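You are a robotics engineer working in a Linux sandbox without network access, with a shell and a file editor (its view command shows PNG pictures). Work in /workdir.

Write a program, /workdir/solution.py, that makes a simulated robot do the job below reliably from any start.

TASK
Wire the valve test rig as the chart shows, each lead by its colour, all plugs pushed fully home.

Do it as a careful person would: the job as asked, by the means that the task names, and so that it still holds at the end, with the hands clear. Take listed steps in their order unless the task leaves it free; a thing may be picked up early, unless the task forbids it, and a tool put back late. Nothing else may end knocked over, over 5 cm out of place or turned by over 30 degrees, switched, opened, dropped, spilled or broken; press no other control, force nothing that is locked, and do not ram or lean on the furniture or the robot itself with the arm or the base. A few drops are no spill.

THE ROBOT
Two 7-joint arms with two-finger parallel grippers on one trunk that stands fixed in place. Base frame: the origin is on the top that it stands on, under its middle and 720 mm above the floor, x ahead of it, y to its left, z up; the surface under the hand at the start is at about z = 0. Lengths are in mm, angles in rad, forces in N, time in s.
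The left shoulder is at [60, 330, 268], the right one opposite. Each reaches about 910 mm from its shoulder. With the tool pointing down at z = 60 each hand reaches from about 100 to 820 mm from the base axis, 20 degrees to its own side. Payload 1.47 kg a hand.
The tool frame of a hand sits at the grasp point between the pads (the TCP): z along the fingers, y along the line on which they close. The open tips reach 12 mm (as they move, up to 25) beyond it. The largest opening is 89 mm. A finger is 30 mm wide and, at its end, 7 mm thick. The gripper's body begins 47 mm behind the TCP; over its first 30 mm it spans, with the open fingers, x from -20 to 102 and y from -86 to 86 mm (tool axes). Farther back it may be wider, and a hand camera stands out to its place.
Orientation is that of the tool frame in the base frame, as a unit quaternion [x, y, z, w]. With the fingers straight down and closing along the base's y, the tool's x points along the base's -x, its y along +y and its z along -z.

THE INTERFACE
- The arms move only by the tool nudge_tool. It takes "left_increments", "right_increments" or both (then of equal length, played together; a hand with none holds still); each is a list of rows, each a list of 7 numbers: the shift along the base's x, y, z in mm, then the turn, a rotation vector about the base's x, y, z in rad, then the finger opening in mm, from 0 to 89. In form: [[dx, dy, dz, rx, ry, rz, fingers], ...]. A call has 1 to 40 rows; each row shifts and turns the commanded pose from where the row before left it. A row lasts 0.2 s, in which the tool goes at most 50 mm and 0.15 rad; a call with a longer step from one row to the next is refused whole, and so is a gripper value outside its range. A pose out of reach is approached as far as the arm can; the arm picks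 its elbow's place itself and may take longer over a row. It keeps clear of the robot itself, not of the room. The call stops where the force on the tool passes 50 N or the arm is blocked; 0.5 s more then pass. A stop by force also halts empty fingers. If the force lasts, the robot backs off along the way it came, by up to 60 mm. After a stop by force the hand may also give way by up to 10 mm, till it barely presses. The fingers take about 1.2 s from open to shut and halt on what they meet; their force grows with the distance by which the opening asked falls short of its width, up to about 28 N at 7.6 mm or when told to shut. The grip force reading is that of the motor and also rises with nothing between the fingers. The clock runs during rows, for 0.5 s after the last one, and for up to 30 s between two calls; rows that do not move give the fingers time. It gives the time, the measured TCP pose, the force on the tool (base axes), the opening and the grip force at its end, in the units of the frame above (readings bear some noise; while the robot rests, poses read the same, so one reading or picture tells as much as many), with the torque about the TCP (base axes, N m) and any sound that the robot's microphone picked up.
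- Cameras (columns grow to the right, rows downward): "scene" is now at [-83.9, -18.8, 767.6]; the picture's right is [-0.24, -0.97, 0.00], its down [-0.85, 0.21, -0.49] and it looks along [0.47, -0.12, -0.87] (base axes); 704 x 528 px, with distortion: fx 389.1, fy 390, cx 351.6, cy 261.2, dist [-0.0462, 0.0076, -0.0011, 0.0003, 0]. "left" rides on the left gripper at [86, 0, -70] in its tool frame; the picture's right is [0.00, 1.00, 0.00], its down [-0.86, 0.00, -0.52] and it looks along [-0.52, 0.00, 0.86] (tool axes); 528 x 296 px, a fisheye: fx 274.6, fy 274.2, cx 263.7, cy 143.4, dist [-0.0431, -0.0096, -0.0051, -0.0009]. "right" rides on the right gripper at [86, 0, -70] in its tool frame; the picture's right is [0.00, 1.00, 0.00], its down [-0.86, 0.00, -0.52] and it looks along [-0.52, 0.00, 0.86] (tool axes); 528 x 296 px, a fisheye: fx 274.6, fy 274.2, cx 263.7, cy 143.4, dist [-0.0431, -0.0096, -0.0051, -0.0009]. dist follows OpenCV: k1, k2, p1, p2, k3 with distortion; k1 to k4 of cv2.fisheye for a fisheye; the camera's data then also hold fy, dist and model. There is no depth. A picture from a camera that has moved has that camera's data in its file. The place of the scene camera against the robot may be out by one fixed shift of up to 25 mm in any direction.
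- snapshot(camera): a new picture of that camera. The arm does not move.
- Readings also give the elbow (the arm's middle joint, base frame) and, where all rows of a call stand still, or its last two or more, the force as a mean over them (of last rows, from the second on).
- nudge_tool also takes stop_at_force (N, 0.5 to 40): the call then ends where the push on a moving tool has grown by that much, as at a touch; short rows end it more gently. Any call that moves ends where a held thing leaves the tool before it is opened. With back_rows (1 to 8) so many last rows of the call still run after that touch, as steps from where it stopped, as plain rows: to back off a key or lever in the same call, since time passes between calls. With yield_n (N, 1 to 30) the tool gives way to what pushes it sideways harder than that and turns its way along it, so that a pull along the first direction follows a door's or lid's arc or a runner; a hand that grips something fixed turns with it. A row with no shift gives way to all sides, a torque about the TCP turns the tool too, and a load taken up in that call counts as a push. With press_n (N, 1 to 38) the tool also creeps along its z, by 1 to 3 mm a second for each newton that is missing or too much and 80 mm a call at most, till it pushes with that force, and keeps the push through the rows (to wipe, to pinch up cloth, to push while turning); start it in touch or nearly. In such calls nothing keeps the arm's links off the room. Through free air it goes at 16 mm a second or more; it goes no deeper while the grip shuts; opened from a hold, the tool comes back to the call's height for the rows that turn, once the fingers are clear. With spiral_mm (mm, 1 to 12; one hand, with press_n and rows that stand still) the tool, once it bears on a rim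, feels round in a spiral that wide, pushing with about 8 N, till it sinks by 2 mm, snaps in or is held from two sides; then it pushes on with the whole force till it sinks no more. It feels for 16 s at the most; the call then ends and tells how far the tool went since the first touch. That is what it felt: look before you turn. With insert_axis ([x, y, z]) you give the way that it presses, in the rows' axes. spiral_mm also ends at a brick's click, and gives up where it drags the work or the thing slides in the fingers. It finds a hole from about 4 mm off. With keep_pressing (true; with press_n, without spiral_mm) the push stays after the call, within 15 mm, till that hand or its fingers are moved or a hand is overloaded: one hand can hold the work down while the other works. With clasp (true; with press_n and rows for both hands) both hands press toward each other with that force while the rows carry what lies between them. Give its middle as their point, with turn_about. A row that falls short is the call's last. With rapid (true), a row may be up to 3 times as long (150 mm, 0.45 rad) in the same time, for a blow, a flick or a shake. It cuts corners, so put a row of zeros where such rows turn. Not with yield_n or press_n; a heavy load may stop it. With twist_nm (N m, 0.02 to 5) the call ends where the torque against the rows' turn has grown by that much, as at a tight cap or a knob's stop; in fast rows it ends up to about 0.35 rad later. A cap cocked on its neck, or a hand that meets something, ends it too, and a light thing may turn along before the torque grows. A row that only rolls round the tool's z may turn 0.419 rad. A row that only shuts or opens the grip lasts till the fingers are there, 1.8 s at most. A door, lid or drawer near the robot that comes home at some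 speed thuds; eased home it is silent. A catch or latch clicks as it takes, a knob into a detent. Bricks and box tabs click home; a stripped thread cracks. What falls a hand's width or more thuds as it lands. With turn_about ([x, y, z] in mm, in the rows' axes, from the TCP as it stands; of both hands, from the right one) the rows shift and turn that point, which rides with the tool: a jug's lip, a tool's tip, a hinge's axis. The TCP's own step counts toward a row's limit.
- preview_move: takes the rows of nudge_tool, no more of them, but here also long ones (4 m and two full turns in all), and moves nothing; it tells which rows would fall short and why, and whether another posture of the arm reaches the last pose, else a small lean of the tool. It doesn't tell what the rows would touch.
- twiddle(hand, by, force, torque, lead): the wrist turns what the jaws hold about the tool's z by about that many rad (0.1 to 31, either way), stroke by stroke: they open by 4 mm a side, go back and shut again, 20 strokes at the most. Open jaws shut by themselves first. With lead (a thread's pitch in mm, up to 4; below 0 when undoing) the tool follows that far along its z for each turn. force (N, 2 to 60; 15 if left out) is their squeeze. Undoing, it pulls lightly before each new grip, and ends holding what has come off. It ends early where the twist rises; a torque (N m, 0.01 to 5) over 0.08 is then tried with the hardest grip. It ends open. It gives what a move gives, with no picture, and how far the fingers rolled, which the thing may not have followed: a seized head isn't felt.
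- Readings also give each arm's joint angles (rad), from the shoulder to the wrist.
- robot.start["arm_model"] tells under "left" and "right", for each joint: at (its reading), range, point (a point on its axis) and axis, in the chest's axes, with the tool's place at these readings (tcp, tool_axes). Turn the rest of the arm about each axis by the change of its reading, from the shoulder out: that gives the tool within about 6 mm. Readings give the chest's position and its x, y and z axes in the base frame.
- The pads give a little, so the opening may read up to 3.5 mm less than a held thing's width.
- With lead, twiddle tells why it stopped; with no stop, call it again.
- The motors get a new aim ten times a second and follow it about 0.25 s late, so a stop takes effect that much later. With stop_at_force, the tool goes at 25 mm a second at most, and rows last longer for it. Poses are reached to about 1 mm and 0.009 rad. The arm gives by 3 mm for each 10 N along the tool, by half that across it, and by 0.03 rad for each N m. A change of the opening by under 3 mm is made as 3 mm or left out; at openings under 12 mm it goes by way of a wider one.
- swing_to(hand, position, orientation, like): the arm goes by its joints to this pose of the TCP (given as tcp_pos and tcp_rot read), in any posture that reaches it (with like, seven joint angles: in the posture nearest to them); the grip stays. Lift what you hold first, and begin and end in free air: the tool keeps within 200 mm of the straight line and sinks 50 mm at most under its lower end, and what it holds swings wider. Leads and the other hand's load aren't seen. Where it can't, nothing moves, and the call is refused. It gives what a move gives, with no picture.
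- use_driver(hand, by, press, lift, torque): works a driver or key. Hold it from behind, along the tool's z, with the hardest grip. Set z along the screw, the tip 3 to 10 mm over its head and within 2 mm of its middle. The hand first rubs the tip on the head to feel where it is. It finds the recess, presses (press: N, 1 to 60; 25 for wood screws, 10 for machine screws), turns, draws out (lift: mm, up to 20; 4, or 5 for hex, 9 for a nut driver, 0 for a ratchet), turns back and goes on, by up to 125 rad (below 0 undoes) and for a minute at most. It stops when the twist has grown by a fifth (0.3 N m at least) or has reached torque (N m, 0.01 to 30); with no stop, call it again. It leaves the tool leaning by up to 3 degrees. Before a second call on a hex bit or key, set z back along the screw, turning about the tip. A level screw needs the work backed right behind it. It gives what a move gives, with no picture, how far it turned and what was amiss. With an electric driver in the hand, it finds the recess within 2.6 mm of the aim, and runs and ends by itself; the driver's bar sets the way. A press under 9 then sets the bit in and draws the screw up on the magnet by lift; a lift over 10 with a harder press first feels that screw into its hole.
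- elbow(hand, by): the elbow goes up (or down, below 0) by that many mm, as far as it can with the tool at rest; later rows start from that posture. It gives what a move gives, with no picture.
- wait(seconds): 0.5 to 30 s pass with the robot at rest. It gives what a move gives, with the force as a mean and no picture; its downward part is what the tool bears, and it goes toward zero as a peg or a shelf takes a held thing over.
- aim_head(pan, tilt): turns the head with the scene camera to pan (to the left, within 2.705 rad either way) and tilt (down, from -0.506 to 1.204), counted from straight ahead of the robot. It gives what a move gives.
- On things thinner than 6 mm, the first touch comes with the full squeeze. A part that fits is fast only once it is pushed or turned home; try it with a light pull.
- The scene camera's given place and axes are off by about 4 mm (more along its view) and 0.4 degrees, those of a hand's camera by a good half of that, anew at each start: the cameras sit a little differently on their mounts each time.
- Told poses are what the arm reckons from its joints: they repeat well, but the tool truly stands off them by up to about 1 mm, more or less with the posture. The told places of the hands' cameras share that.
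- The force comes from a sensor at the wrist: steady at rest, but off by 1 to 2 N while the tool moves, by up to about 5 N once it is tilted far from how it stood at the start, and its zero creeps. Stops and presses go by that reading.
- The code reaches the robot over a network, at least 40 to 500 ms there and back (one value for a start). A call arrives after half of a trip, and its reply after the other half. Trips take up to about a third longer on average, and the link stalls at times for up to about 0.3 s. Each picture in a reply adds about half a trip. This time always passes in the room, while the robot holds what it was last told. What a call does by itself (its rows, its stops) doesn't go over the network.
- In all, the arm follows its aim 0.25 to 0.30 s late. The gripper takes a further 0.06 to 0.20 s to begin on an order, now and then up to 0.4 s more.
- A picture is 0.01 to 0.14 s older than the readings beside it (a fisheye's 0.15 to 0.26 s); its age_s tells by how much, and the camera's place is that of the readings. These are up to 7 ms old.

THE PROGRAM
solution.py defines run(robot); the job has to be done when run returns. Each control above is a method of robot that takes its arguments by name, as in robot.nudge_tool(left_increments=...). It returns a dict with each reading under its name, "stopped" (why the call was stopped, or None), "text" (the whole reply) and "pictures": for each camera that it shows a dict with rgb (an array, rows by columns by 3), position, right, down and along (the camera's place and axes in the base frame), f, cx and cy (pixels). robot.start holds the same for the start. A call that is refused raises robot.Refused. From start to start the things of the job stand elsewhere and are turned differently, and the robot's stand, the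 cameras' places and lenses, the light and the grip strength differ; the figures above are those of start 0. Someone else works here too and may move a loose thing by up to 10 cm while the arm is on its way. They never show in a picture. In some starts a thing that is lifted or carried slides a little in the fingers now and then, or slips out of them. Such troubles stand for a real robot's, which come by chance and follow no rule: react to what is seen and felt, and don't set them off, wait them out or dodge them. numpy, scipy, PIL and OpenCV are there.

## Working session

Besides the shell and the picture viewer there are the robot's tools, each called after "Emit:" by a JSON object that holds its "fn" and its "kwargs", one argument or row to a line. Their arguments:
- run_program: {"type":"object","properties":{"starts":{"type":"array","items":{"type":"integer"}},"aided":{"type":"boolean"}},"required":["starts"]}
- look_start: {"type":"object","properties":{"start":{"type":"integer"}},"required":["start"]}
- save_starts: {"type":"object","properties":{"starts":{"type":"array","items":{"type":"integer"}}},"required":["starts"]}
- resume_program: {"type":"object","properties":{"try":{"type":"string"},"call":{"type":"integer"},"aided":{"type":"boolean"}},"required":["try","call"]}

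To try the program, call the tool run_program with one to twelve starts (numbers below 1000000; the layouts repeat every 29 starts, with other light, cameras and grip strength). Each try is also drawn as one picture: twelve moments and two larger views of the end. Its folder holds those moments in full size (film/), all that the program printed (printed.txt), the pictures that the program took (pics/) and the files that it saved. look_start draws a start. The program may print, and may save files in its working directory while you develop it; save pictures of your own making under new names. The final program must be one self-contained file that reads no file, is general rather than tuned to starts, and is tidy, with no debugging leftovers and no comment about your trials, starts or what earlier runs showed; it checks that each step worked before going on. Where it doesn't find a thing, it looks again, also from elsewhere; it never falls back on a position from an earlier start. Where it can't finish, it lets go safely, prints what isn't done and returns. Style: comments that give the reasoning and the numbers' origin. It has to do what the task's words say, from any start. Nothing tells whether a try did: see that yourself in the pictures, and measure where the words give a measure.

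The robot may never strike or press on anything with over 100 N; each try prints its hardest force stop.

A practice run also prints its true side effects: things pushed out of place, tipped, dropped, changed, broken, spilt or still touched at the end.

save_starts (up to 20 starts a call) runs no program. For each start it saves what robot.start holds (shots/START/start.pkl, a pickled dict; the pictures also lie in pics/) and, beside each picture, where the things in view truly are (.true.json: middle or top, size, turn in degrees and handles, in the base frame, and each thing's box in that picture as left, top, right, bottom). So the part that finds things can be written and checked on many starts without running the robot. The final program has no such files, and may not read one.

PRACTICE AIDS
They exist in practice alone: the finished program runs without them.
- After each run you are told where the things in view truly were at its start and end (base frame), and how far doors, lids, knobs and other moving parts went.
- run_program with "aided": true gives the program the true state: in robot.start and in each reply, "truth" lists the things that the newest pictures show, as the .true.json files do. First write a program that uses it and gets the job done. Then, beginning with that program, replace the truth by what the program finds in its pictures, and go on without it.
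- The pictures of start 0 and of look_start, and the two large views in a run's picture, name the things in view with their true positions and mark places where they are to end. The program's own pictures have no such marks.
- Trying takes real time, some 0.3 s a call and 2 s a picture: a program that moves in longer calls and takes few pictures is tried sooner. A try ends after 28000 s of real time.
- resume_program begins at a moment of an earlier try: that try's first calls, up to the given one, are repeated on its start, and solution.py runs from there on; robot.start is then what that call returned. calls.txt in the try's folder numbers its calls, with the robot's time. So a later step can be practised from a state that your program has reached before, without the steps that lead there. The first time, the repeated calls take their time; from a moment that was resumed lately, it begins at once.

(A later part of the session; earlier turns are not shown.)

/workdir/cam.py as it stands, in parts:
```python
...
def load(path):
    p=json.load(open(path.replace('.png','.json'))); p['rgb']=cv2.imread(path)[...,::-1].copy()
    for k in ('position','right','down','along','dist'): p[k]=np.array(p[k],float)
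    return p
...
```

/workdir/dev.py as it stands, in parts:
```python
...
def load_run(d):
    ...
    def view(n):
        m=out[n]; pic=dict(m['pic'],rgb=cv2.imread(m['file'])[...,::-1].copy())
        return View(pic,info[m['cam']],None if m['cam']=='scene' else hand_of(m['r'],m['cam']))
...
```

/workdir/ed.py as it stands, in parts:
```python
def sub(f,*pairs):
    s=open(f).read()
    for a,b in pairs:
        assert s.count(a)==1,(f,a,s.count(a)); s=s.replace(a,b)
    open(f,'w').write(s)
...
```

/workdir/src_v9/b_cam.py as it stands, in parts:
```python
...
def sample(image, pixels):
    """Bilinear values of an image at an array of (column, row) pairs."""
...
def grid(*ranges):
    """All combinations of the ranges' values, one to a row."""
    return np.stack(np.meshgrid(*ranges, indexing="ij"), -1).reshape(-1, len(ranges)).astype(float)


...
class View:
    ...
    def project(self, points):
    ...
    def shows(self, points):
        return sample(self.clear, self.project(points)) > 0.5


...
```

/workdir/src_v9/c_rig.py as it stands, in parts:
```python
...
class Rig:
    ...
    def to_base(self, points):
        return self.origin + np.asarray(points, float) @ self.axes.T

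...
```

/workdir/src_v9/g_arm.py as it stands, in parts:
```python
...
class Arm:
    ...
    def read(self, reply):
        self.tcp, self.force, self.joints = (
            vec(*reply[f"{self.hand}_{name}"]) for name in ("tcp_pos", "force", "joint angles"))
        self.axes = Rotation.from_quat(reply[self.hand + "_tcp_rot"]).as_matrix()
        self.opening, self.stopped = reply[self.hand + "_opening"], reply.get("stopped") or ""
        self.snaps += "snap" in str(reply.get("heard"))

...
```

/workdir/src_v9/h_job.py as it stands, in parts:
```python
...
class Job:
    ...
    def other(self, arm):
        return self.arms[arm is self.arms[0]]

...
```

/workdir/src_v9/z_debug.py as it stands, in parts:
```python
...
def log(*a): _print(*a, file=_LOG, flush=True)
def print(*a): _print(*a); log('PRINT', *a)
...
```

View /workdir/v/a.png

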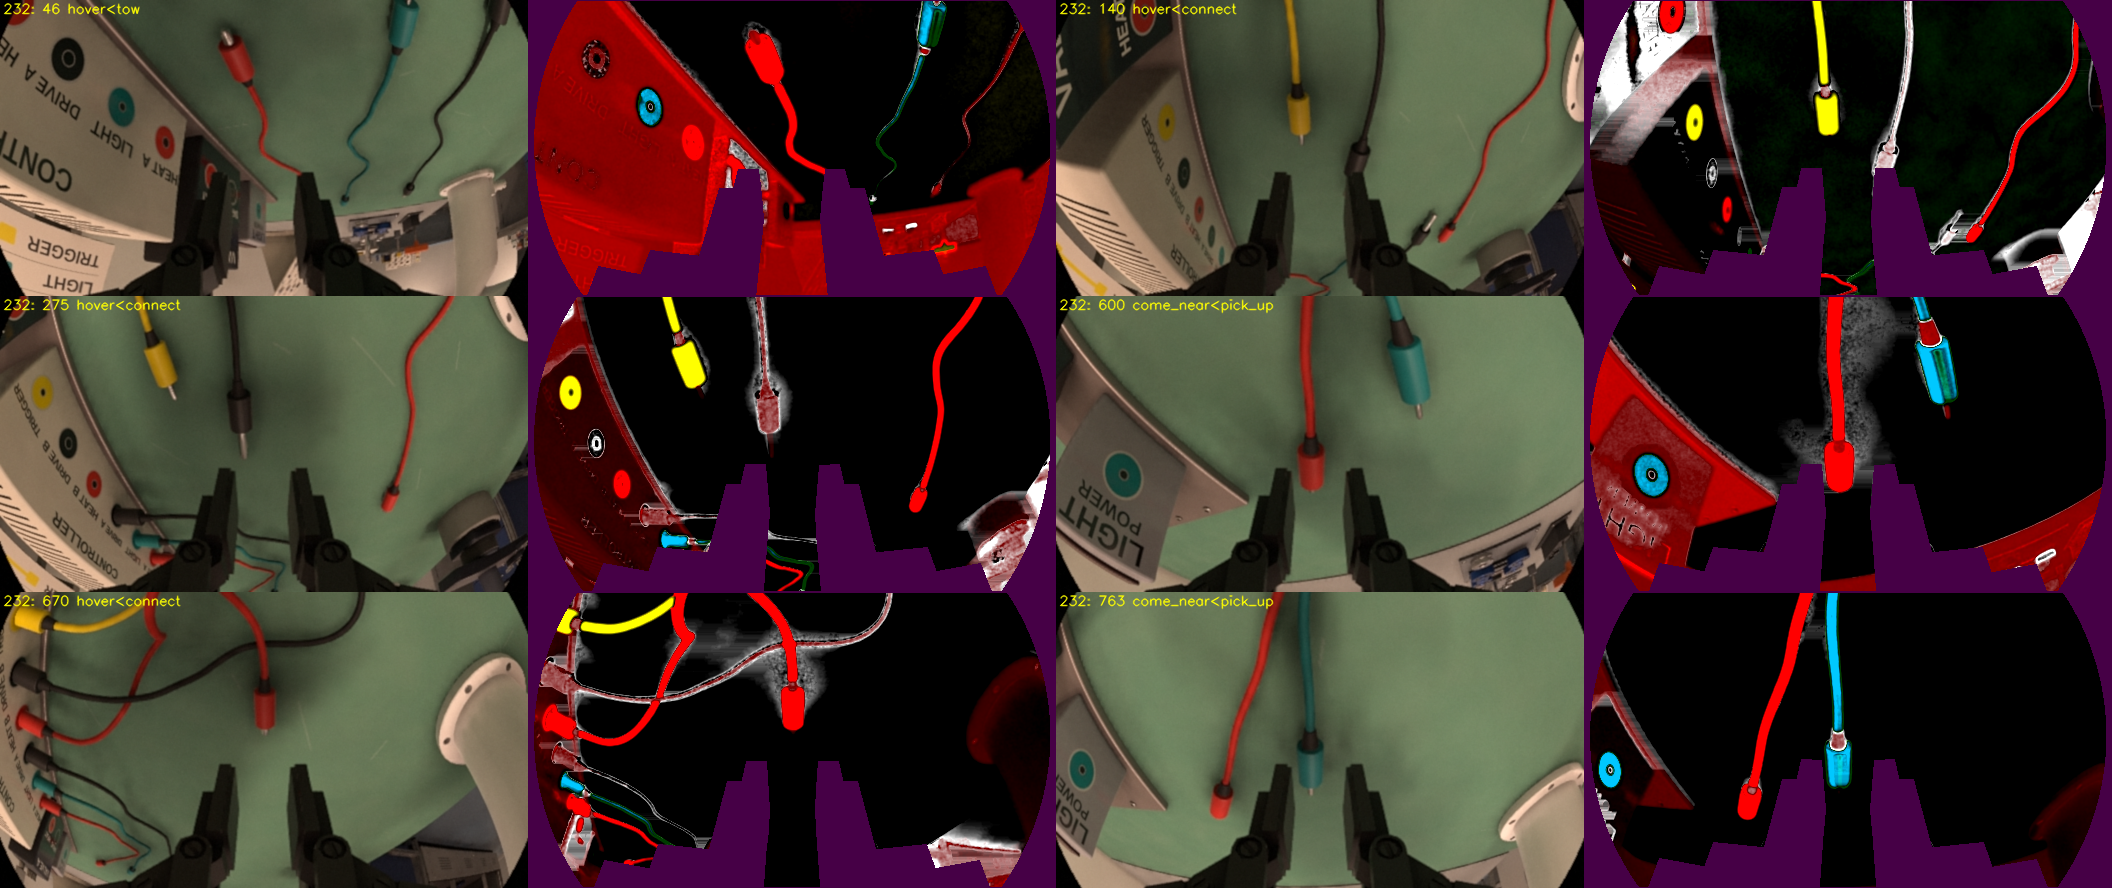

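```bash
cd /workdir && cat src/b_cam.py && cat t102.py && cat t100.py
```

```text
# ------------------------------------------------------------------------------- pictures

def sample(image, pixels):
    """Bilinear values of an image at an array of (column, row) pairs."""
    flat = pixels.reshape(-1, 2).astype(np.float32)
    grid = np.resize(flat, (len(flat) // 1024 + 1, 1024, 2))      # remap limits both sides
    values = cv2.remap(image, grid, None, cv2.INTER_LINEAR, borderMode=cv2.BORDER_REPLICATE)
    return values.reshape((-1,) + image.shape[2:])[:len(flat)].reshape(
        pixels.shape[:-1] + image.shape[2:])


def ramp(value, none, full):
    return np.clip((value - none) / (full - none), 0, 1)


def grid(*ranges):
    """All combinations of the ranges' values, one to a row."""
    return np.stack(np.meshgrid(*ranges, indexing="ij"), -1).reshape(-1, len(ranges)).astype(float)


def climb(score, start, steps, rounds=4):
    """Local maximum of a vectorised score, by ever finer grids of five values to an axis."""
    best, offsets = np.array(start, float), grid(*[np.arange(-2, 3)] * len(steps)) * steps
    for _ in range(rounds):
        values = score(best + offsets)
        best, offsets = best + offsets[values.argmax()], offsets / 2
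    return best, values.max()


class View:
    """A picture with its camera. mount is a shift that corrects the camera's told place, in
    its own axes; hand is (TCP, tool axes, opening) if it rides on a gripper."""

    def __init__(self, picture, mount=(0, 0, 0), hand=None):
        self.picture, self.hand = picture, hand
        self.axes = np.array([picture["right"], picture["down"], picture["along"]], float).T
        self.position = picture["position"] + self.axes @ mount

    def project(self, points):
        x, y, z = np.moveaxis((points - self.position) @ self.axes, -1, 0)
        lens, k = self.picture, self.picture["dist"]
        r = np.maximum(np.hypot(x, y), 1e-9)
        angle = np.minimum(np.arctan2(r, z), 1.25)
        if lens["model"] == "fisheye":
            t = angle * angle
            scale = angle * (1 + t * (k[0] + t * (k[1] + t * (k[2] + t * k[3])))) / r
        else:
            t = np.tan(angle) ** 2
            scale = np.sqrt(t) * (1 + t * (k[0] + t * k[1])) / r
        return np.stack([lens["cx"] + lens["f"] * x * scale,
                         lens["cy"] + lens["fy"] * y * scale], -1)

    def pixel_size(self, points):
        return np.linalg.norm(points - self.position, axis=-1) / self.picture["f"]

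    @cached_property
    def clear(self):
        """1 where the picture shows the room: inside its edge and not behind the own fingers."""
        rows, columns = np.shape(self.picture["rgb"])[:2]
        mask = np.zeros((rows, columns), np.uint8)
        mask[1:-1, 1:-1] = 1
        if self.hand is not None:
            # The fisheye's image circle ends at 0.96 of its focal length.
            v, u = np.mgrid[:rows, :columns]
            mask[np.hypot(u - self.picture["cx"], v - self.picture["cy"])
                 > 0.94 * self.picture["f"]] = 0
            tcp, axes, opening = self.hand
            tip = finger_tip(opening)
            for side in (1, -1):
                # Fingertip, finger and knuckle: reach outward, and ends behind the tip.
                for wide, near, far in ((8.5, -0.5, 20), (14.5, 13, 50), (33, 48, 62), (52, 60, 85)):
                    corners = grid((-15.5, 0, 15.5), (-0.3, wide), (tip - near, tip - far))
                    corners = (corners + Y * opening / 2) * (1, side, 1)
                    outline = np.round(self.project(tcp + corners @ axes.T)).astype(np.int32)
                    cv2.fillConvexPoly(mask, cv2.convexHull(outline), 0)
        return mask.astype(np.float32)

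    @cached_property
    def paint(self):
        """How much each pixel has of each lead's colour, and of the bare mat. Colours are log
        ratios to the green mat, which cancels light and cast: red/green is +1.5 on red, -0.6 on
        teal and +0.33 on anything grey, blue/green is -1.3 on yellow. Each ramp passes one half
        where the lead covers half a pixel."""
        rgb = cv2.GaussianBlur(np.asarray(self.picture["rgb"], np.float32), (0, 0), 0.7) + 4
        r, g, b = np.moveaxis(rgb, -1, 0)
        green = (g > 1.18 * r) & (g > 1.08 * b) & (g > 30)
        if green.sum() < 200:
            green = g > 0
        u, v = (np.log(c / g) - np.median(np.log(c / g)[green]) for c in (r, b))
        mat = ramp(np.hypot(u, v), 0.16, 0.08)
        # The mat's brightness nearby tells a black lead from a shadow.
        light = ((cv2.GaussianBlur(g * mat, (0, 0), 9) + 0.01 * np.median(g[green]))
                 / (cv2.GaussianBlur(mat, (0, 0), 9) + 0.01))
        bright, grey = g / light, np.minimum(ramp(u, 0.62, 0.42), ramp(v, -0.15, -0.03))
        maps = {"red": np.minimum(ramp(u, 0.42, 0.86), ramp(v, -0.6, -0.3)),
                "teal": np.minimum(ramp(u, -0.1, -0.38), ramp(v, -0.08, 0.04)),
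                "yellow": ramp(bright * (1 - np.exp(v)), 0.2, 0.75) * ramp(u, 0.1, 0.3),
                "black": np.minimum.reduce([ramp(bright, 0.88, 0.52), ramp(u, 0.0, 0.13), grey]),
                "metal": np.minimum.reduce([ramp(bright, 0.6, 0.85), ramp(u, 0.05, 0.17), grey]),
                "mat": mat}
        if self.hand is not None:       # from close by, a plug has a pale stripe of highlight
            for name, pale in (("black", ramp(u, 0.05, 0.17) * grey),
                               ("teal", ramp(u, 0.1, 0.0) * ramp(v, 0.04, 0.12))):
                stripe = np.minimum(ndimage.grey_closing(maps[name], (1, 17)), pale)
                maps[name] = np.maximum(maps[name], stripe)
        # A cable seen from afar is too thin to reach its full colour; a black one is known by
        # being dark and away from the others.
        cyan = (b - r) / light
        cables = {"red cable": np.minimum(ramp(u, 0.42, 0.62), ramp(v, -0.3, -0.15)),
                  "teal cable": ramp(cyan - np.median(cyan[green]), 0.06, 0.16) * ramp(u, 0, -0.1),
                  "yellow cable": ramp(v, -0.2, -0.45) * ramp(u, 0.1, 0.25)}
        coloured = ndimage.maximum_filter(np.maximum.reduce(list(cables.values())), 5)
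        maps.update(cables, **{"black cable": ramp(bright, 0.88, 0.7) * ramp(coloured, 0.8, 0.4)})
        return {name: (shade * self.clear).astype(np.float32) for name, shade in maps.items()}

    def shade(self, colour, points):
        return sample(self.paint[colour], self.project(points))

    def shows(self, points):
        return sample(self.clear, self.project(points)) > 0.5


def finger_tip(opening):
    """How far the fingertips stand beyond the TCP: they swing on links 55 mm long."""
    return np.sqrt(55.0 ** 2 - (opening / 2 - 9.0) ** 2) - 30.0


def calibrate_mount(views):
    """The correction of a hand camera's place that fits the outline of its own open fingers.
    The brightest of several pictures gives the dark fingers a light ground all round."""
    tcp, axes, opening = views[-1].hand
    picture, half = views[-1].picture, opening / 2
    bright = np.max([np.asarray(view.picture["rgb"], np.float32)[..., 1] for view in views], 0)
    # Straight edges of a finger in the tool frame: from, to, outward, number of points.
    edges = (((15, half + 2, 10.8), (15, half + 5.5, 10.8), Z, 6),
             ((15, half + 7.15, 10), (15, half + 7.15, -1), Y, 10),
             ((15, half + 8.1, -8), (15, half + 8.1, -21), Y, 10),
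             ((11, half, 11.47), (-11, half, 11.47), Z, 14),
             ((-14.95, half, 6), (-14.95, half, -15), -X, 14))
    points, outward, along = np.moveaxis(np.array(
        [np.array([point, out, unit(np.subtract(b, a))]) * (1, side, 1) @ axes.T
         for side in (1, -1) for a, b, out, count in edges for point in np.linspace(a, b, count)]),
        1, 0)
    points = points + tcp
    told = View(picture)
    pixels = told.project(points)
    normal = unit(told.project(points + 0.1 * along) - pixels)[:, ::-1] * (1, -1)
    normal *= np.sign((normal * (told.project(points + 0.1 * outward) - pixels)).sum(1))[:, None]

    # Coarse: the shift in the picture and along the view with dark inside and light outside.
    shifts, logs, best = grid(np.arange(-20, 21), np.arange(-20, 21)), np.log(bright + 15), -np.inf
    for depth in np.arange(-9, 9.1, 1.5):
        at = View(picture, depth * Z).project(points) + shifts[:, None]
        inside = sample(logs, at - 2 * normal)
        fit = (np.minimum(sample(logs, at + 2 * normal) - inside, 0.7) - inside).mean(1)
        if fit.max() > best:
            best, pixels = fit.max(), at[fit.argmax()]
            mount = np.r_[-0.4 * shifts[fit.argmax()], depth]     # 0.4 mm to a pixel

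    # Fine: each edge to a fraction of a pixel, weighed against the told place's accuracy.
    across = np.arange(-4, 4.01, 0.25)
    for _ in range(3):
        profile = sample(bright, pixels[:, None] + across[:, None] * normal[:, None])
        dark, light = profile[:, :5].mean(1), profile[:, -5:].mean(1)
        share = np.clip((profile - dark[:, None]) / np.maximum(light - dark, 1)[:, None], -0.1, 1.1)
        edge = pixels + (4.125 - 0.25 * share.sum(1))[:, None] * normal

        def misfit(guess):
            off = ((View(picture, guess).project(points) - edge) * normal).sum(1)
            return np.r_[off * (light - dark > 25) / 0.5, guess / 3]

        mount = optimize.least_squares(misfit, mount, loss="soft_l1").x
        pixels = View(picture, mount).project(points)
    return mount
exec(open('dev.py').read())
ims=[]
for a in sys.argv[1:]:
    if '_' in a: rig,M,view=load_run('runs/'+a); tag=a[9:]; continue
    n=int(a); v=view(n); ims+= [label(v.picture['rgb'].copy(),f"{tag}: {n} {M[n]['who']}"), painted(v)]
save('a.png',tile(ims,4))
exec(open('dev.py').read())
import re, multiprocessing as mp
def pairs(d):
    rig,M,view=load_run(d); out=[]; L=open(d+'/log.txt').read().split('\n')
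    for i,l in enumerate(L):
        if l.startswith('DO') and ' connect ' in l:
            name=re.search(r'(?:left|right) (.*) socket',l)[1]; g=np.array(re.findall(r'\[([^\]]*)\]',l)[2].split(),float)
            blk=[]
            for m in L[i+1:]:
                if m.startswith('SURVEY'): break
                blk.append(m)
            hv=[int(m.split()[0]) for m in blk if 'hover<connect snap' in m]; lo=[int(m.split()[0]) for m in blk if 'come_near<connect snap' in m]
            res=[m[6:] for m in blk if m.startswith('PRINT')]; probes=sum(' push<insert' in m and '[5' in m.split('->')[0].replace('[ ','[') for m in blk); shove=any('shove' in m for m in blk)
            if not hv: continue
            col=SOCKETS[name][1]; pose=np.r_[rig.to_base(g[:3]),np.radians(g[3:])]; ax=heading(pose[3])
            p0=Plug(col,fingertips(pose)+GRIP_BACK*ax+RADIUS[col]*Z,ax)
            p1=p0.find_again(view(hv[0]),27); p2=p1 and lo and p1.find_again(view(lo[0]),9)
            t=lambda p:(p.centre,p.axis,p.fit) if p else None
            out.append(dict(d=d,name=name,col=col,hv=hv[0],lo=lo[0] if lo else None,p0=t(p0),p1=t(p1),p2=t(p2),res=res,probes=probes,shove=shove))
    return out
if __name__=='__main__':
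    ds=[d for d in sorted(glob.glob('runs/04[345]_*')+glob.glob('runs/033_*')) if glob.glob(d+'/meta.pkl')]
    with mp.Pool(4) as P: R=sum(P.map(pairs,ds),[])
    pickle.dump(R,open('pairs.pkl','wb')); print(len(R))
    for r in R:
        f1=r['p1'][2] if r['p1'] else 0; f2=r['p2'][2] if r['p2'] else 0
        fw=(r['p2'][0]-r['p1'][0])@r['p1'][1] if r['p2'] else np.nan
        r['fw']=fw
        if f1<0.62 or f2<0.62 or abs(fw)>1.8 or r['res'] or r['probes']>1: print(r['d'][5:],r['hv'],r['lo'],r['name'],'%.2f %.2f fw %.1f'%(f1,f2,fw),'probes',r['probes'],'shove' if r['shove'] else '',[x.split(': ')[1] for x in r['res']])
    print(np.nanpercentile([r['fw'] for r in R],[1,5,25,50,75,95,99]))
```

```bash
cd /workdir && cat dev.py && cat mk.sh && ls runs | tail -40 && cat src/z_debug.py
```

```text
import pickle,glob,json,sys,time
for f in sorted(glob.glob('/workdir/src/[a-w]_*.py')): exec(compile(open(f).read(),f,'exec'))
np.set_printoptions(precision=2,suppress=True,linewidth=190)
def hand_of(r,h): return np.array(r[h+'_tcp_pos']),Rotation.from_quat(r[h+'_tcp_rot']).as_matrix(),r[h+'_opening']
def load12(s):
    D=pickle.load(open(f'/workdir/runs/012_start{s}/views.pkl','rb')); st=pickle.load(open(f'/workdir/shots/{s}/start.pkl','rb'))
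    M={'scene':np.zeros(3)}
    for h in HANDS:
        M[h]=calibrate_mount([View(st['pictures'][h],hand=hand_of(st,h))]+[View(v['pic'],hand=hand_of(v['r'],h)) for v in D if v['cam']==h and v['tag']=='park'])
    V={(v['tag'],v['cam']):View(v['pic'],M[v['cam']],None if v['cam']=='scene' else hand_of(v['r'],v['cam'])) for v in D}
    T={(t['name'].split()[0],tuple(t['centre'])) for v in D for t in v['truth'] if 'plug' in t['name']}
    return V,M,T
def painted(v):
    p=v.paint
    im=p['red'][...,None]*vec(255,0,0)+p['teal'][...,None]*vec(0,200,255)+p['yellow'][...,None]*vec(255,255,0)+p['black'][...,None]*vec(255,255,255)+p['mat'][...,None]*vec(0,60,0)+(1-v.clear)[...,None]*vec(70,0,70)
    return np.clip(im,0,255).astype('u1')
def save(name,im): cv2.imwrite('/workdir/v/'+name,np.ascontiguousarray(im[...,::-1]))
def load_run(d):
    M=pickle.load(open(d+'/meta.pkl','rb')); fs=[f for f in sorted(glob.glob(d+'/pics/*.png'),key=lambda f:int(f.split('/')[-1].split('_')[0])) if '/000_' not in f]
    info=M['info']; out={}
    for m,f in zip(M['meta'],fs):
        assert f.endswith(m['cam']+'.png'),(f,m['cam'])
        m['file']=f; out[m['n']]=m
    def view(n):
        m=out[n]; pic=dict(m['pic'],rgb=cv2.imread(m['file'])[...,::-1].copy())
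        return View(pic,info[m['cam']],None if m['cam']=='scene' else hand_of(m['r'],m['cam']))
    return Rig(*info['rig']),out,view
def bright(im,g=.7): im=np.array(im,float); return (255*np.clip(im/np.percentile(im,99.7),0,1)**g).astype('u1')
def tile(ims,cols):
    ims=list(ims)
    while len(ims)%cols: ims.append(np.zeros_like(ims[0]))
    return np.vstack([np.hstack(ims[i:i+cols]) for i in range(0,len(ims),cols)])
def label(im,t): im=np.ascontiguousarray(im); cv2.putText(im,str(t),(3,13),0,.45,(255,255,0),1,cv2.LINE_AA); return im
def log_states(d):
    """(n, who, hand, pose, joints, other joints, line) of each motion"""
    import re
    out=[]; last={}
    for l in open(d+'/log.txt'):
        m=re.match(r'(\d+) t\d+ (\S+) ([lr]) .*-> \[([^\]]*)\] \[([^\]]*)\].* q4 (\S+) q7 (\S+)',l)
        if not m or 'aim_h' in l: continue
        h=HANDS[m[3]=='r']; p=np.array(m[4].split(),float); e=np.radians(np.array(m[5].split(),float)); pose=np.r_[p,e[0],-e[2],e[1]]
        Q=postures(h,p,tool_axes(*pose[3:]),0.01); Q=Q[abs(Q[:,4])<2.2]
        if not len(Q): continue
        c=abs(Q[:,6]-float(m[7]))+abs(Q[:,3]-float(m[6]))+(0.02*abs(Q-last[h]).sum(1) if h in last else 0.02*abs(Q[:,[0,2,4]]).sum(1)); last[h]=Q[c.argmin()]
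        out.append((int(m[1]),m[2],h,pose,last[h],last.get(HANDS[h=='left']),l))
    return out
class Stub:
    class Refused(Exception): pass
def restore(d,n):
    """the job of a run just after its survey at call n"""
    M=pickle.load(open(d+'/meta.pkl','rb')); st=M['states'][n]; rig,P,view=load_run(d)
    rb=Stub(); rb.start=pickle.load(open('/workdir/shots/0/start.pkl','rb')); job=Job(rb); job.rig,job.scene_mount=Rig(*st['rig']),st['scene']
    for e,x in zip(job.ends,st['ends']):
        vars(e).update({k:v for k,v in x.items() if k in vars(e)}); e.plug=x['plug'] and Plug(*x['plug'])
    job.rig.boxes=np.array([*FIXTURES,*(e.box for e in job.ends if e.seated)])
    for a,k in zip(job.arms,(2,3)):
        a.read({**rb.start,**P[n+2*k-1]['r']}); a.mount=st[a.hand]; a.grip=OPEN; a.aim_error=st['aim'][k-2]; a.home=st['home'][k-2]
    job.table=Table(job.rig,[view(n+k) for k in (1,3,5)])
    for c in RADIUS: match_plugs(job.table,[e for e in job.ends if e.colour==c])
    return job
def end_of(job,name): return [e for e in job.ends if e.name==name][0]
def top_view(rig,v,x0=-330,x1=20,y0=-560,y1=560,s=2):
    P=rig.to_base(grid(np.arange(x1,x0,-s),np.arange(y1,y0,-s),[3])); im=sample(np.asarray(v.picture['rgb']),v.project(P)); return im.reshape(len(np.arange(x1,x0,-s)),-1,3)
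def story(d,upto=10**6,pick=None,cols=2,name='a.png'):
    rig,M,view=load_run(d); L=[l for l in open(d+'/log.txt') if l.startswith(('SURVEY','DO'))]; ims=[]
    for l,nx in zip(L,L[1:]+['']):
        if l.startswith('SURVEY') and int(l.split()[1])<=upto:
            n=int(l.split()[1]); ims.append(label(bright(top_view(rig,view(n+1))),f"{n} "+(nx.split(' socket')[0].split(' ',2)[2] if nx.startswith('DO') else '')))
    save(name,tile(ims if pick is None else [ims[k] for k in pick],cols))
#!/bin/bash
cd /workdir; if [ "$1" = final ]; then cat src/[a-w]_*.py > solution.py; else cat src/[a-w]_*.py src/z_debug.py > solution.py; fi
python3 -c "import ast;ast.parse(open('solution.py').read())" && wc -l solution.py
043_start174
043_start175
043_start176
043_start177
043_start178
043_start179
043_start180
043_start181
043_start183
043_start196
044_start181
045_start181
046_start181
047_start196
048_start167
049_start181
050_start207
050_start208
050_start209
050_start210
050_start212
050_start213
050_start214
050_start215
050_start216
050_start219
050_start222
050_start225
051_start211
051_start217
051_start218
051_start220
051_start221
051_start223
051_start224
051_start226
051_start232
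051_start233
051_start234
051_start235


# ---- development only: a logging wrapper
import pickle as _pk, sys as _sys, traceback as _tb
np.set_printoptions(precision=1, suppress=True, linewidth=220)
_LOG = open('log.txt', 'w')
_print = print
def log(*a): _print(*a, file=_LOG, flush=True)
def print(*a): _print(*a); log('PRINT', *a)
class _Proxy:
    def __init__(s, robot):
        s._r, s.start, s.Refused, s.n, s.meta, s.last, s.job, s.states = robot, robot.start, robot.Refused, 0, [], robot.start, None, {}
    def __getattr__(s, name):
        def call(**kw):
            f = _sys._getframe(1); who = []
            while f and len(who) < 2:
                if isinstance(f.f_locals.get('self'), Job): who.append(f.f_code.co_name); s.job = f.f_locals['self']
                f = f.f_back
            who = '<'.join(who); s.n += 1
            try: r = getattr(s._r, name)(**kw)
            except s.Refused as e:
                s.n -= 1; log(s.n, who, name, 'REFUSED', str(e)[:150], ','.join('%.2f' % v for v in kw.get('like', ()))); raise
            if name == 'snapshot':
                c = kw['camera']; p = r['pictures'][c]
                s.meta.append(dict(n=s.n, who=who, cam=c, pic={k: v for k, v in p.items() if k != 'rgb'}, truth=r.get('truth'),
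                                   r={k: v for k, v in s.last.items() if k.startswith(c)}))
                log(s.n, who, 'snap', c); return r
            s.last = r
            h = kw.get('hand') or ('left' if 'left_increments' in kw else 'right')
            opts = ''.join(f' {k[:4]}' for k in kw if k in ('stop_at_force', 'spiral_mm'))
            rows = kw.get(h + '_increments'); cmd = np.sum(rows, 0)[:3] if rows else ''
            e = Rotation.from_matrix(Rotation.from_quat(r[h + '_tcp_rot']).as_matrix() * (-1, 1, -1)).as_euler('ZXY', degrees=True)
            q = vec(*r[h + '_joint angles']); o = HANDS[h == 'left']; gap = ''
            if s.job and s.job.rig: gap = 'gap %.0f q4 %.2f q7 %.2f' % (arm_gap(s.job.rig, h, q, vec(*r[o + '_joint angles']))[0], q[3], q[6]) + ' Q ' + ','.join('%.2f' % v for v in q)
            log(s.n, f"t{r['time']:.0f}", who, h[0], name[:5] + opts, cmd, '->', np.array(r[h + '_tcp_pos']), e, 'F', np.array(r[h + '_force']),
                'M', np.round(100 * np.array(r[h + '_moment'])).astype(int), 'op', r[h + '_opening'], 'g', r[h + '_grasp_force'], gap, 'HEARD ' + str(r['heard']) if r.get('heard') else '', (r.get('stopped') or '')[:90])
            return r
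        return call
def _state(job):
    return dict(rig=(*job.rig.origin[:2], job.rig.yaw), scene=job.scene_mount, left=job.arms[0].mount, right=job.arms[1].mount,
                aim=[a.aim_error.copy() for a in job.arms], home=[a.home.copy() for a in job.arms], ends=[{k: (list(v) if k == 'tried' else v if k != 'plug' or v is None else (v.colour, v.centre, v.axis, v.fit)) for k, v in vars(e).items() if k != 'mate'} for e in job.ends])
def _restore(job, st):
    job.rig, job.scene_mount = Rig(*st['rig']), st['scene']
    for a, e, q in zip(job.arms, st['aim'], st['home']): a.mount, a.aim_error, a.grip, a.home = st[a.hand], e.copy(), OPEN, q
    for e, d in zip(job.ends, st['ends']):
        vars(e).update(d); e.plug = d['plug'] and Plug(*d['plug'])
    job.rig.boxes = np.array([*FIXTURES, *(e.box for e in job.ends if e.seated)])
_run, _survey, _prepare = run, Job.survey, Job.prepare
def _s(job, *a, **k):
    n = job.robot.n; job.robot.states[n] = _state(job)
    _survey(job, *a, **k)
    log('SURVEY', n, *[f"{e.name.replace('VALVE ', 'V').replace(' ', '')}:" + ('none' if not e.loose else '(%.0f,%.0f,%.0f|%.2f)' % (*job.rig.from_base(e.plug.centre)[:2], np.degrees(e.plug.yaw), e.plug.fit)) for e in job.to_do()])
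def _wrap(name):
    inner = getattr(Job, name)
    def outer(job, end, arm, *a, **k):
        log('DO', job.robot.n, name, arm.hand, end.name, 'socket', job.rig.socket(end.name), 'aim', arm.aim_error, *[np.r_[job.rig.from_base(p[:3]), np.degrees(p[3:])] for p in a if isinstance(p, np.ndarray)], *['BODY' for p in a if isinstance(p, Body)]); return inner(job, end, arm, *a, **k)
    setattr(Job, name, outer)
for _n in ('connect', 'tow', 'press'): _wrap(_n)
def _p(job):
    if 'RESUME' in globals(): _restore(job, _pk.loads(RESUME))
    else: _prepare(job)
    log('RIG', job.rig.origin, np.degrees(job.rig.yaw), job.scene_mount, [a.mount for a in job.arms])
    job.robot.info = _state(job)
_lh = looks_home
def looks_home(rig, view, end):
    r = _lh(rig, view, end); log('INSPECT', end.name, r); return r
_st = Plug.stance
def _stance(plug, views):
    r = _st(plug, views); log('STANCE', len(views), plug.centre, round(np.degrees(plug.yaw)), '%.2f' % plug.fit, '->', r.centre, round(np.degrees(r.yaw)), 'pitch', round(np.degrees(np.arcsin(-r.axis[2]))), '%.2f' % r.fit); return r
Plug.stance = _stance
Job.survey, Job.prepare = _s, _p
def run(robot):
    p = _Proxy(robot); p.info = None
    try: _run(p)
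    except Exception: log(_tb.format_exc()); _print("CRASH", _tb.format_exc()[-150:])
    finally: _pk.dump(dict(meta=p.meta, info=p.info, states=p.states), open('meta.pkl', 'wb'))
ROUNDS = 50
```

```bash
cd /workdir && cat > t103.py <<'E'
exec(open('dev.py').read())
# colour of the mat by camera and run, taken from the geometry (free mat patches), and the share the fixed test catches
import multiprocessing as mp
def one(d):
    try: rig,M,view=load_run(d)
    except Exception as e: return []
    out=[]
    for cam in ('scene','left','right'):
        ns=[n for n,m in M.items() if m['cam']==cam and 'survey' in m['who']]
        if not ns: continue
        v=view(ns[0]); P=rig.to_base(grid(np.arange(-280,-120,4),np.arange(-250,250,4),[0]))
        ok=v.shows(P); rgb=cv2.GaussianBlur(np.asarray(v.picture['rgb'],np.float32),(0,0),.7)+4
        c=sample(rgb,v.project(P))[ok]
        if len(c)<100: continue
        m=np.median(c,0); out.append((d[5:],cam,m,m[1]/m[0],m[1]/m[2]))
    return out
if __name__=='__main__':
    ds=[d for d in sorted(glob.glob('runs/0[345]*_*')) if glob.glob(d+'/meta.pkl')]
    with mp.Pool(4) as P: R=sum(P.map(one,ds),[])
    pickle.dump(R,open('matcol.pkl','wb'))
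    a=np.array([[r[3],r[4],r[2][1]] for r in R]); print(len(R)); print(np.percentile(a,[0,1,5,25,50,75,95,99,100],axis=0))
    for r in sorted(R,key=lambda r:r[3])[:10]: print(r)
    print()
    for r in sorted(R,key=lambda r:r[4])[:10]: print(r)
    print()
    for r in sorted(R,key=lambda r:r[2][1])[:6]: print(r)
E
python3 t103.py; grep -n '"mat"' src/*.py
```

```text
258
[[  1.14   1.09  71.37]
 [  1.27   1.11  78.61]
 [  1.32   1.14  87.12]
 [  1.36   1.19 102.1 ]
 [  1.39   1.22 108.69]
 [  1.42   1.24 121.25]
 [  1.48   1.3  137.95]
 [  1.52   1.32 144.47]
 [  1.55   1.36 161.42]]
('051_start232', 'left', array([115.16, 131.35,  96.32], dtype=float32), np.float32(1.1405466), np.float32(1.3637446))
('051_start226', 'right', array([63.06, 78.36, 63.57], dtype=float32), np.float32(1.2425897), np.float32(1.232592))
('050_start210', 'scene', array([76.02, 95.87, 77.32], dtype=float32), np.float32(1.2610614), np.float32(1.2398204))
('032_start168', 'right', array([56.2 , 71.37, 57.71], dtype=float32), np.float32(1.2697945), np.float32(1.2366259))
('032_start160', 'scene', array([70.58, 91.35, 73.19], dtype=float32), np.float32(1.2943002), np.float32(1.248081))
('033_start173', 'scene', array([ 97.93, 127.04, 100.5 ], dtype=float32), np.float32(1.2973567), np.float32(1.264158))
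('032_start149', 'scene', array([ 92.12, 119.52,  95.81], dtype=float32), np.float32(1.297466), np.float32(1.2475251))
('050_start219', 'right', array([111.57, 144.8 , 114.99], dtype=float32), np.float32(1.2978387), np.float32(1.2592231))
('032_start168', 'scene', array([75.09, 98.11, 79.16], dtype=float32), np.float32(1.306646), np.float32(1.239437))
('031_start155', 'right', array([65.57, 85.9 , 69.73], dtype=float32), np.float32(1.3100386), np.float32(1.2318277))

('033_start145', 'scene', array([ 88.93, 134.13, 123.31], dtype=float32), np.float32(1.5083016), np.float32(1.0877196))
('043_start177', 'scene', array([66.52, 98.01, 88.61], dtype=float32), np.float32(1.4734062), np.float32(1.106123))
('043_start177', 'right', array([58.2 , 82.12, 73.81], dtype=float32), np.float32(1.4108831), np.float32(1.1125023))
('043_start176', 'scene', array([ 94.23, 136.79, 122.75], dtype=float32), np.float32(1.4515928), np.float32(1.1143453))
('043_start176', 'right', array([ 94.32, 135.17, 121.19], dtype=float32), np.float32(1.4330308), np.float32(1.1152891))
('032_start162', 'left', array([ 79.14, 115.14, 102.66], dtype=float32), np.float32(1.4548571), np.float32(1.1216195))
('043_start177', 'left', array([58.3 , 85.26, 75.99], dtype=float32), np.float32(1.4624776), np.float32(1.122009))
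('043_start176', 'left', array([ 90.69, 131.33, 116.89], dtype=float32), np.float32(1.4481438), np.float32(1.123528))
('033_start145', 'right', array([ 86.02, 124.86, 110.96], dtype=float32), np.float32(1.4516132), np.float32(1.1252717))
('050_start225', 'left', array([60.87, 92.08, 81.53], dtype=float32), np.float32(1.5126086), np.float32(1.1293879))

('032_start168', 'right', array([56.2 , 71.37, 57.71], dtype=float32), np.float32(1.2697945), np.float32(1.2366259))
('030_start123', 'right', array([50.37, 72.97, 62.02], dtype=float32), np.float32(1.4486251), np.float32(1.1764967))
('051_start226', 'right', array([63.06, 78.36, 63.57], dtype=float32), np.float32(1.2425897), np.float32(1.232592))
('050_start210', 'right', array([58.63, 78.8 , 65.58], dtype=float32), np.float32(1.3440138), np.float32(1.2015616))
('050_start213', 'right', array([59.47, 79.29, 68.15], dtype=float32), np.float32(1.3333795), np.float32(1.1634798))
('032_start169', 'left', array([57.97, 79.58, 61.75], dtype=float32), np.float32(1.3726742), np.float32(1.2888548))
src/b_cam.py:102:                "mat": mat}
src/d_plug.py:215:        on_mat = view.shade("mat", ring).sum() > 0.15 * view.shows(ring).sum()
```

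```bash
cd /workdir && cat > t104.py <<'E'
exec(open('dev.py').read())
import multiprocessing as mp
REF={(r[0],r[1]):np.array([-np.log(r[3]),-np.log(r[4])]) for r in pickle.load(open('matcol.pkl','rb'))}
def refs(rgb):
    rgb=cv2.GaussianBlur(np.asarray(rgb,np.float32),(0,0),.7)+4; r,g,b=np.moveaxis(rgb,-1,0); u,v=np.log(r/g),np.log(b/g)
    old=(g>1.18*r)&(g>1.08*b)&(g>30)
    new=(abs(u+v+0.52)<0.22)&(abs(u-v+0.13)<0.45)&(g>30)
    o=[]
    for m in (old,new):
        n=m.sum()
        if n<200: m=g>0
        o+= [np.median(u[m]),np.median(v[m]),n]
    return o
def one(d):
    rig,M,view=load_run(d); out=[]
    for n,m in M.items():
        if (d[5:],m['cam']) not in REF: continue
        o=refs(cv2.imread(m['file'])[...,::-1]); R=REF[d[5:],m['cam']]
        out.append((d[5:],n,m['cam'],m['who'],o[0]-R[0],o[1]-R[1],o[2],o[3]-R[0],o[4]-R[1],o[5]))
    return out
if __name__=='__main__':
    ds=[d for d in sorted(glob.glob('runs/05*_*')+glob.glob('runs/043_*')+glob.glob('runs/033_*')) if glob.glob(d+'/meta.pkl')]
    with mp.Pool(4) as P: R=sum(P.map(one,ds),[])
    a=np.array([r[4:] for r in R]); print(len(R)); np.set_printoptions(precision=3)
    print(np.percentile(a,[0,.1,1,5,50,95,99,99.9,100],axis=0))
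    for r in sorted(R,key=lambda r:-np.hypot(r[7],r[8]))[:15]: print(r[:4],np.array(r[4:]))
    print()
    for r in sorted([r for r in R if '232' not in r[0]],key=lambda r:-np.hypot(r[7]-r[4],r[8]-r[5]))[:15]: print(r[:4],np.array(r[4:]))
E
time python3 t104.py
```

```text
5373
[[    -0.518     -0.025    223.        -0.11      -0.025  44817.   ]
 [    -0.281     -0.023    509.092     -0.106     -0.023  45975.18 ]
 [    -0.094     -0.015   3008.68      -0.063     -0.015  48222.72 ]
 [    -0.04      -0.01   52591.8       -0.035     -0.01   53610.4  ]
 [    -0.007     -0.     64976.        -0.006     -0.     65686.   ]
 [     0.012      0.01  114259.4        0.012      0.009 114715.2  ]
 [     0.02       0.022 121284.48       0.02       0.015 121625.2  ]
 [     0.03       0.108 125709.356      0.03       0.027 125418.708]
 [     0.036      0.149 129223.         0.036      0.032 128515.   ]]
('050_start213', 909, 'right', 'look_from<inspect') [   -0.11      0.023 56327.       -0.11      0.023 56570.   ]
('050_start213', 348, 'right', 'come_near<pick_up') [   -0.109     0.023 99013.       -0.109     0.023 99236.   ]
('050_start213', 92, 'right', 'come_near<tow') [   -0.109     0.021 86568.       -0.109     0.021 86438.   ]
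('050_start213', 642, 'right', 'hover<connect') [   -0.108     0.022 84744.       -0.107     0.022 85212.   ]
('050_start213', 560, 'right', 'hover<connect') [    -0.108      0.019 106166.        -0.108      0.019 106347.   ]
('050_start213', 755, 'right', 'hover<connect') [    -0.107      0.022 102979.        -0.107      0.022 103401.   ]
('050_start213', 810, 'right', 'come_near<pick_up') [    -0.106      0.018 109680.        -0.106      0.018 109596.   ]
('050_start213', 758, 'right', 'come_near<pick_up') [    -0.105      0.021 115532.        -0.105      0.021 115730.   ]
('050_start213', 886, 'right', 'look_from<inspect') [   -0.104     0.025 45534.       -0.104     0.025 46206.   ]
('050_start213', 645, 'right', 'come_near<pick_up') [   -0.104     0.024 94425.       -0.104     0.024 94658.   ]
('050_start213', 121, 'right', 'hover<connect') [   -0.103     0.025 87934.       -0.103     0.025 88271.   ]
('050_start213', 33, 'right', 'look_from<prepare') [   -0.102     0.027 83154.       -0.102     0.027 83803.   ]
('050_start213', 395, 'right', 'hover<connect') [   -0.102     0.024 88370.       -0.102     0.024 88911.   ]
('050_start213', 807, 'right', 'hover<connect') [   -0.103     0.02  97667.       -0.103     0.02  97784.   ]
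('050_start213', 177, 'right', 'come_near<pick_up') [   -0.101     0.027 83888.       -0.101     0.027 83814.   ]

('033_start145', 64, 'scene', 'scene_view<survey') [    -0.001     -0.002  83921.         0.002      0.    107468.   ]
('033_start145', 162, 'scene', 'scene_view<survey') [    -0.001     -0.002  84743.         0.002     -0.    107803.   ]
('033_start145', 35, 'scene', 'scene_view<survey') [    -0.002     -0.002  84345.         0.002      0.    107535.   ]
('033_start145', 34, 'scene', 'scene_view<prepare') [    -0.001     -0.002  84553.         0.002      0.    107525.   ]
('033_start145', 328, 'scene', 'scene_view<survey') [    -0.001     -0.002  85112.         0.002      0.    107977.   ]
('033_start145', 112, 'scene', 'scene_view<survey') [    -0.001     -0.002  84538.         0.002      0.    107760.   ]
('033_start145', 217, 'scene', 'scene_view<survey') [    -0.001     -0.002  85042.         0.002      0.    107886.   ]
('033_start145', 270, 'scene', 'scene_view<survey') [    -0.001     -0.002  85299.         0.002     -0.    107890.   ]
('033_start145', 468, 'scene', 'scene_view<survey') [    -0.001     -0.002  84764.         0.002      0.    107962.   ]
('033_start145', 433, 'scene', 'scene_view<survey') [    -0.001     -0.002  85362.         0.002     -0.    108056.   ]
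('033_start145', 379, 'scene', 'scene_view<survey') [    -0.001     -0.002  85433.         0.002      0.    108049.   ]
('033_start145', 525, 'scene', 'scene_view<survey') [    -0.001     -0.002  85775.         0.002     -0.    107936.   ]
('033_start145', 581, 'scene', 'scene_view<survey') [    -0.001     -0.002  86196.         0.002     -0.    107952.   ]
('033_start145', 688, 'scene', 'scene_view<survey') [    -0.001     -0.002  86776.         0.002     -0.    108030.   ]
('033_start145', 735, 'scene', 'scene_view<survey') [    -0.002     -0.002  86972.         0.002     -0.    107943.   ]
real	0m35.589s
user	1m5.302s
sys	0m4.038s
```

```bash
cd /workdir && cat > e1.py <<'E'
exec(open('ed.py').read())
sub('src/b_cam.py',('''        green = (g > 1.18 * r) & (g > 1.08 * b) & (g > 30)
        if green.sum() < 200:
            green = g > 0
        u, v = (np.log(c / g) - np.median(np.log(c / g)[green]) for c in (r, b))
''','''        # The mat's own two ratios add up to -0.52. A warm or cool cast trades one for the other.
        u, v = np.log(r / g), np.log(b / g)
        green = (abs(u + v + 0.52) < 0.22) & (abs(u - v + 0.13) < 0.45) & (g > 30)
        if green.sum() < 200:
            green = g > 0
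        u, v = u - np.median(u[green]), v - np.median(v[green])
'''))
E
cat ed.py; python3 e1.py && python3 t102.py 051_start232 46 140 275 600 670 763
```

```text
def sub(f,*pairs):
    s=open(f).read()
    for a,b in pairs:
        assert s.count(a)==1,(f,a,s.count(a)); s=s.replace(a,b)
    open(f,'w').write(s)
def between(f,a,b):
    s=open(f).read(); i=s.index(a); return s[i:s.index(b,i)]
```

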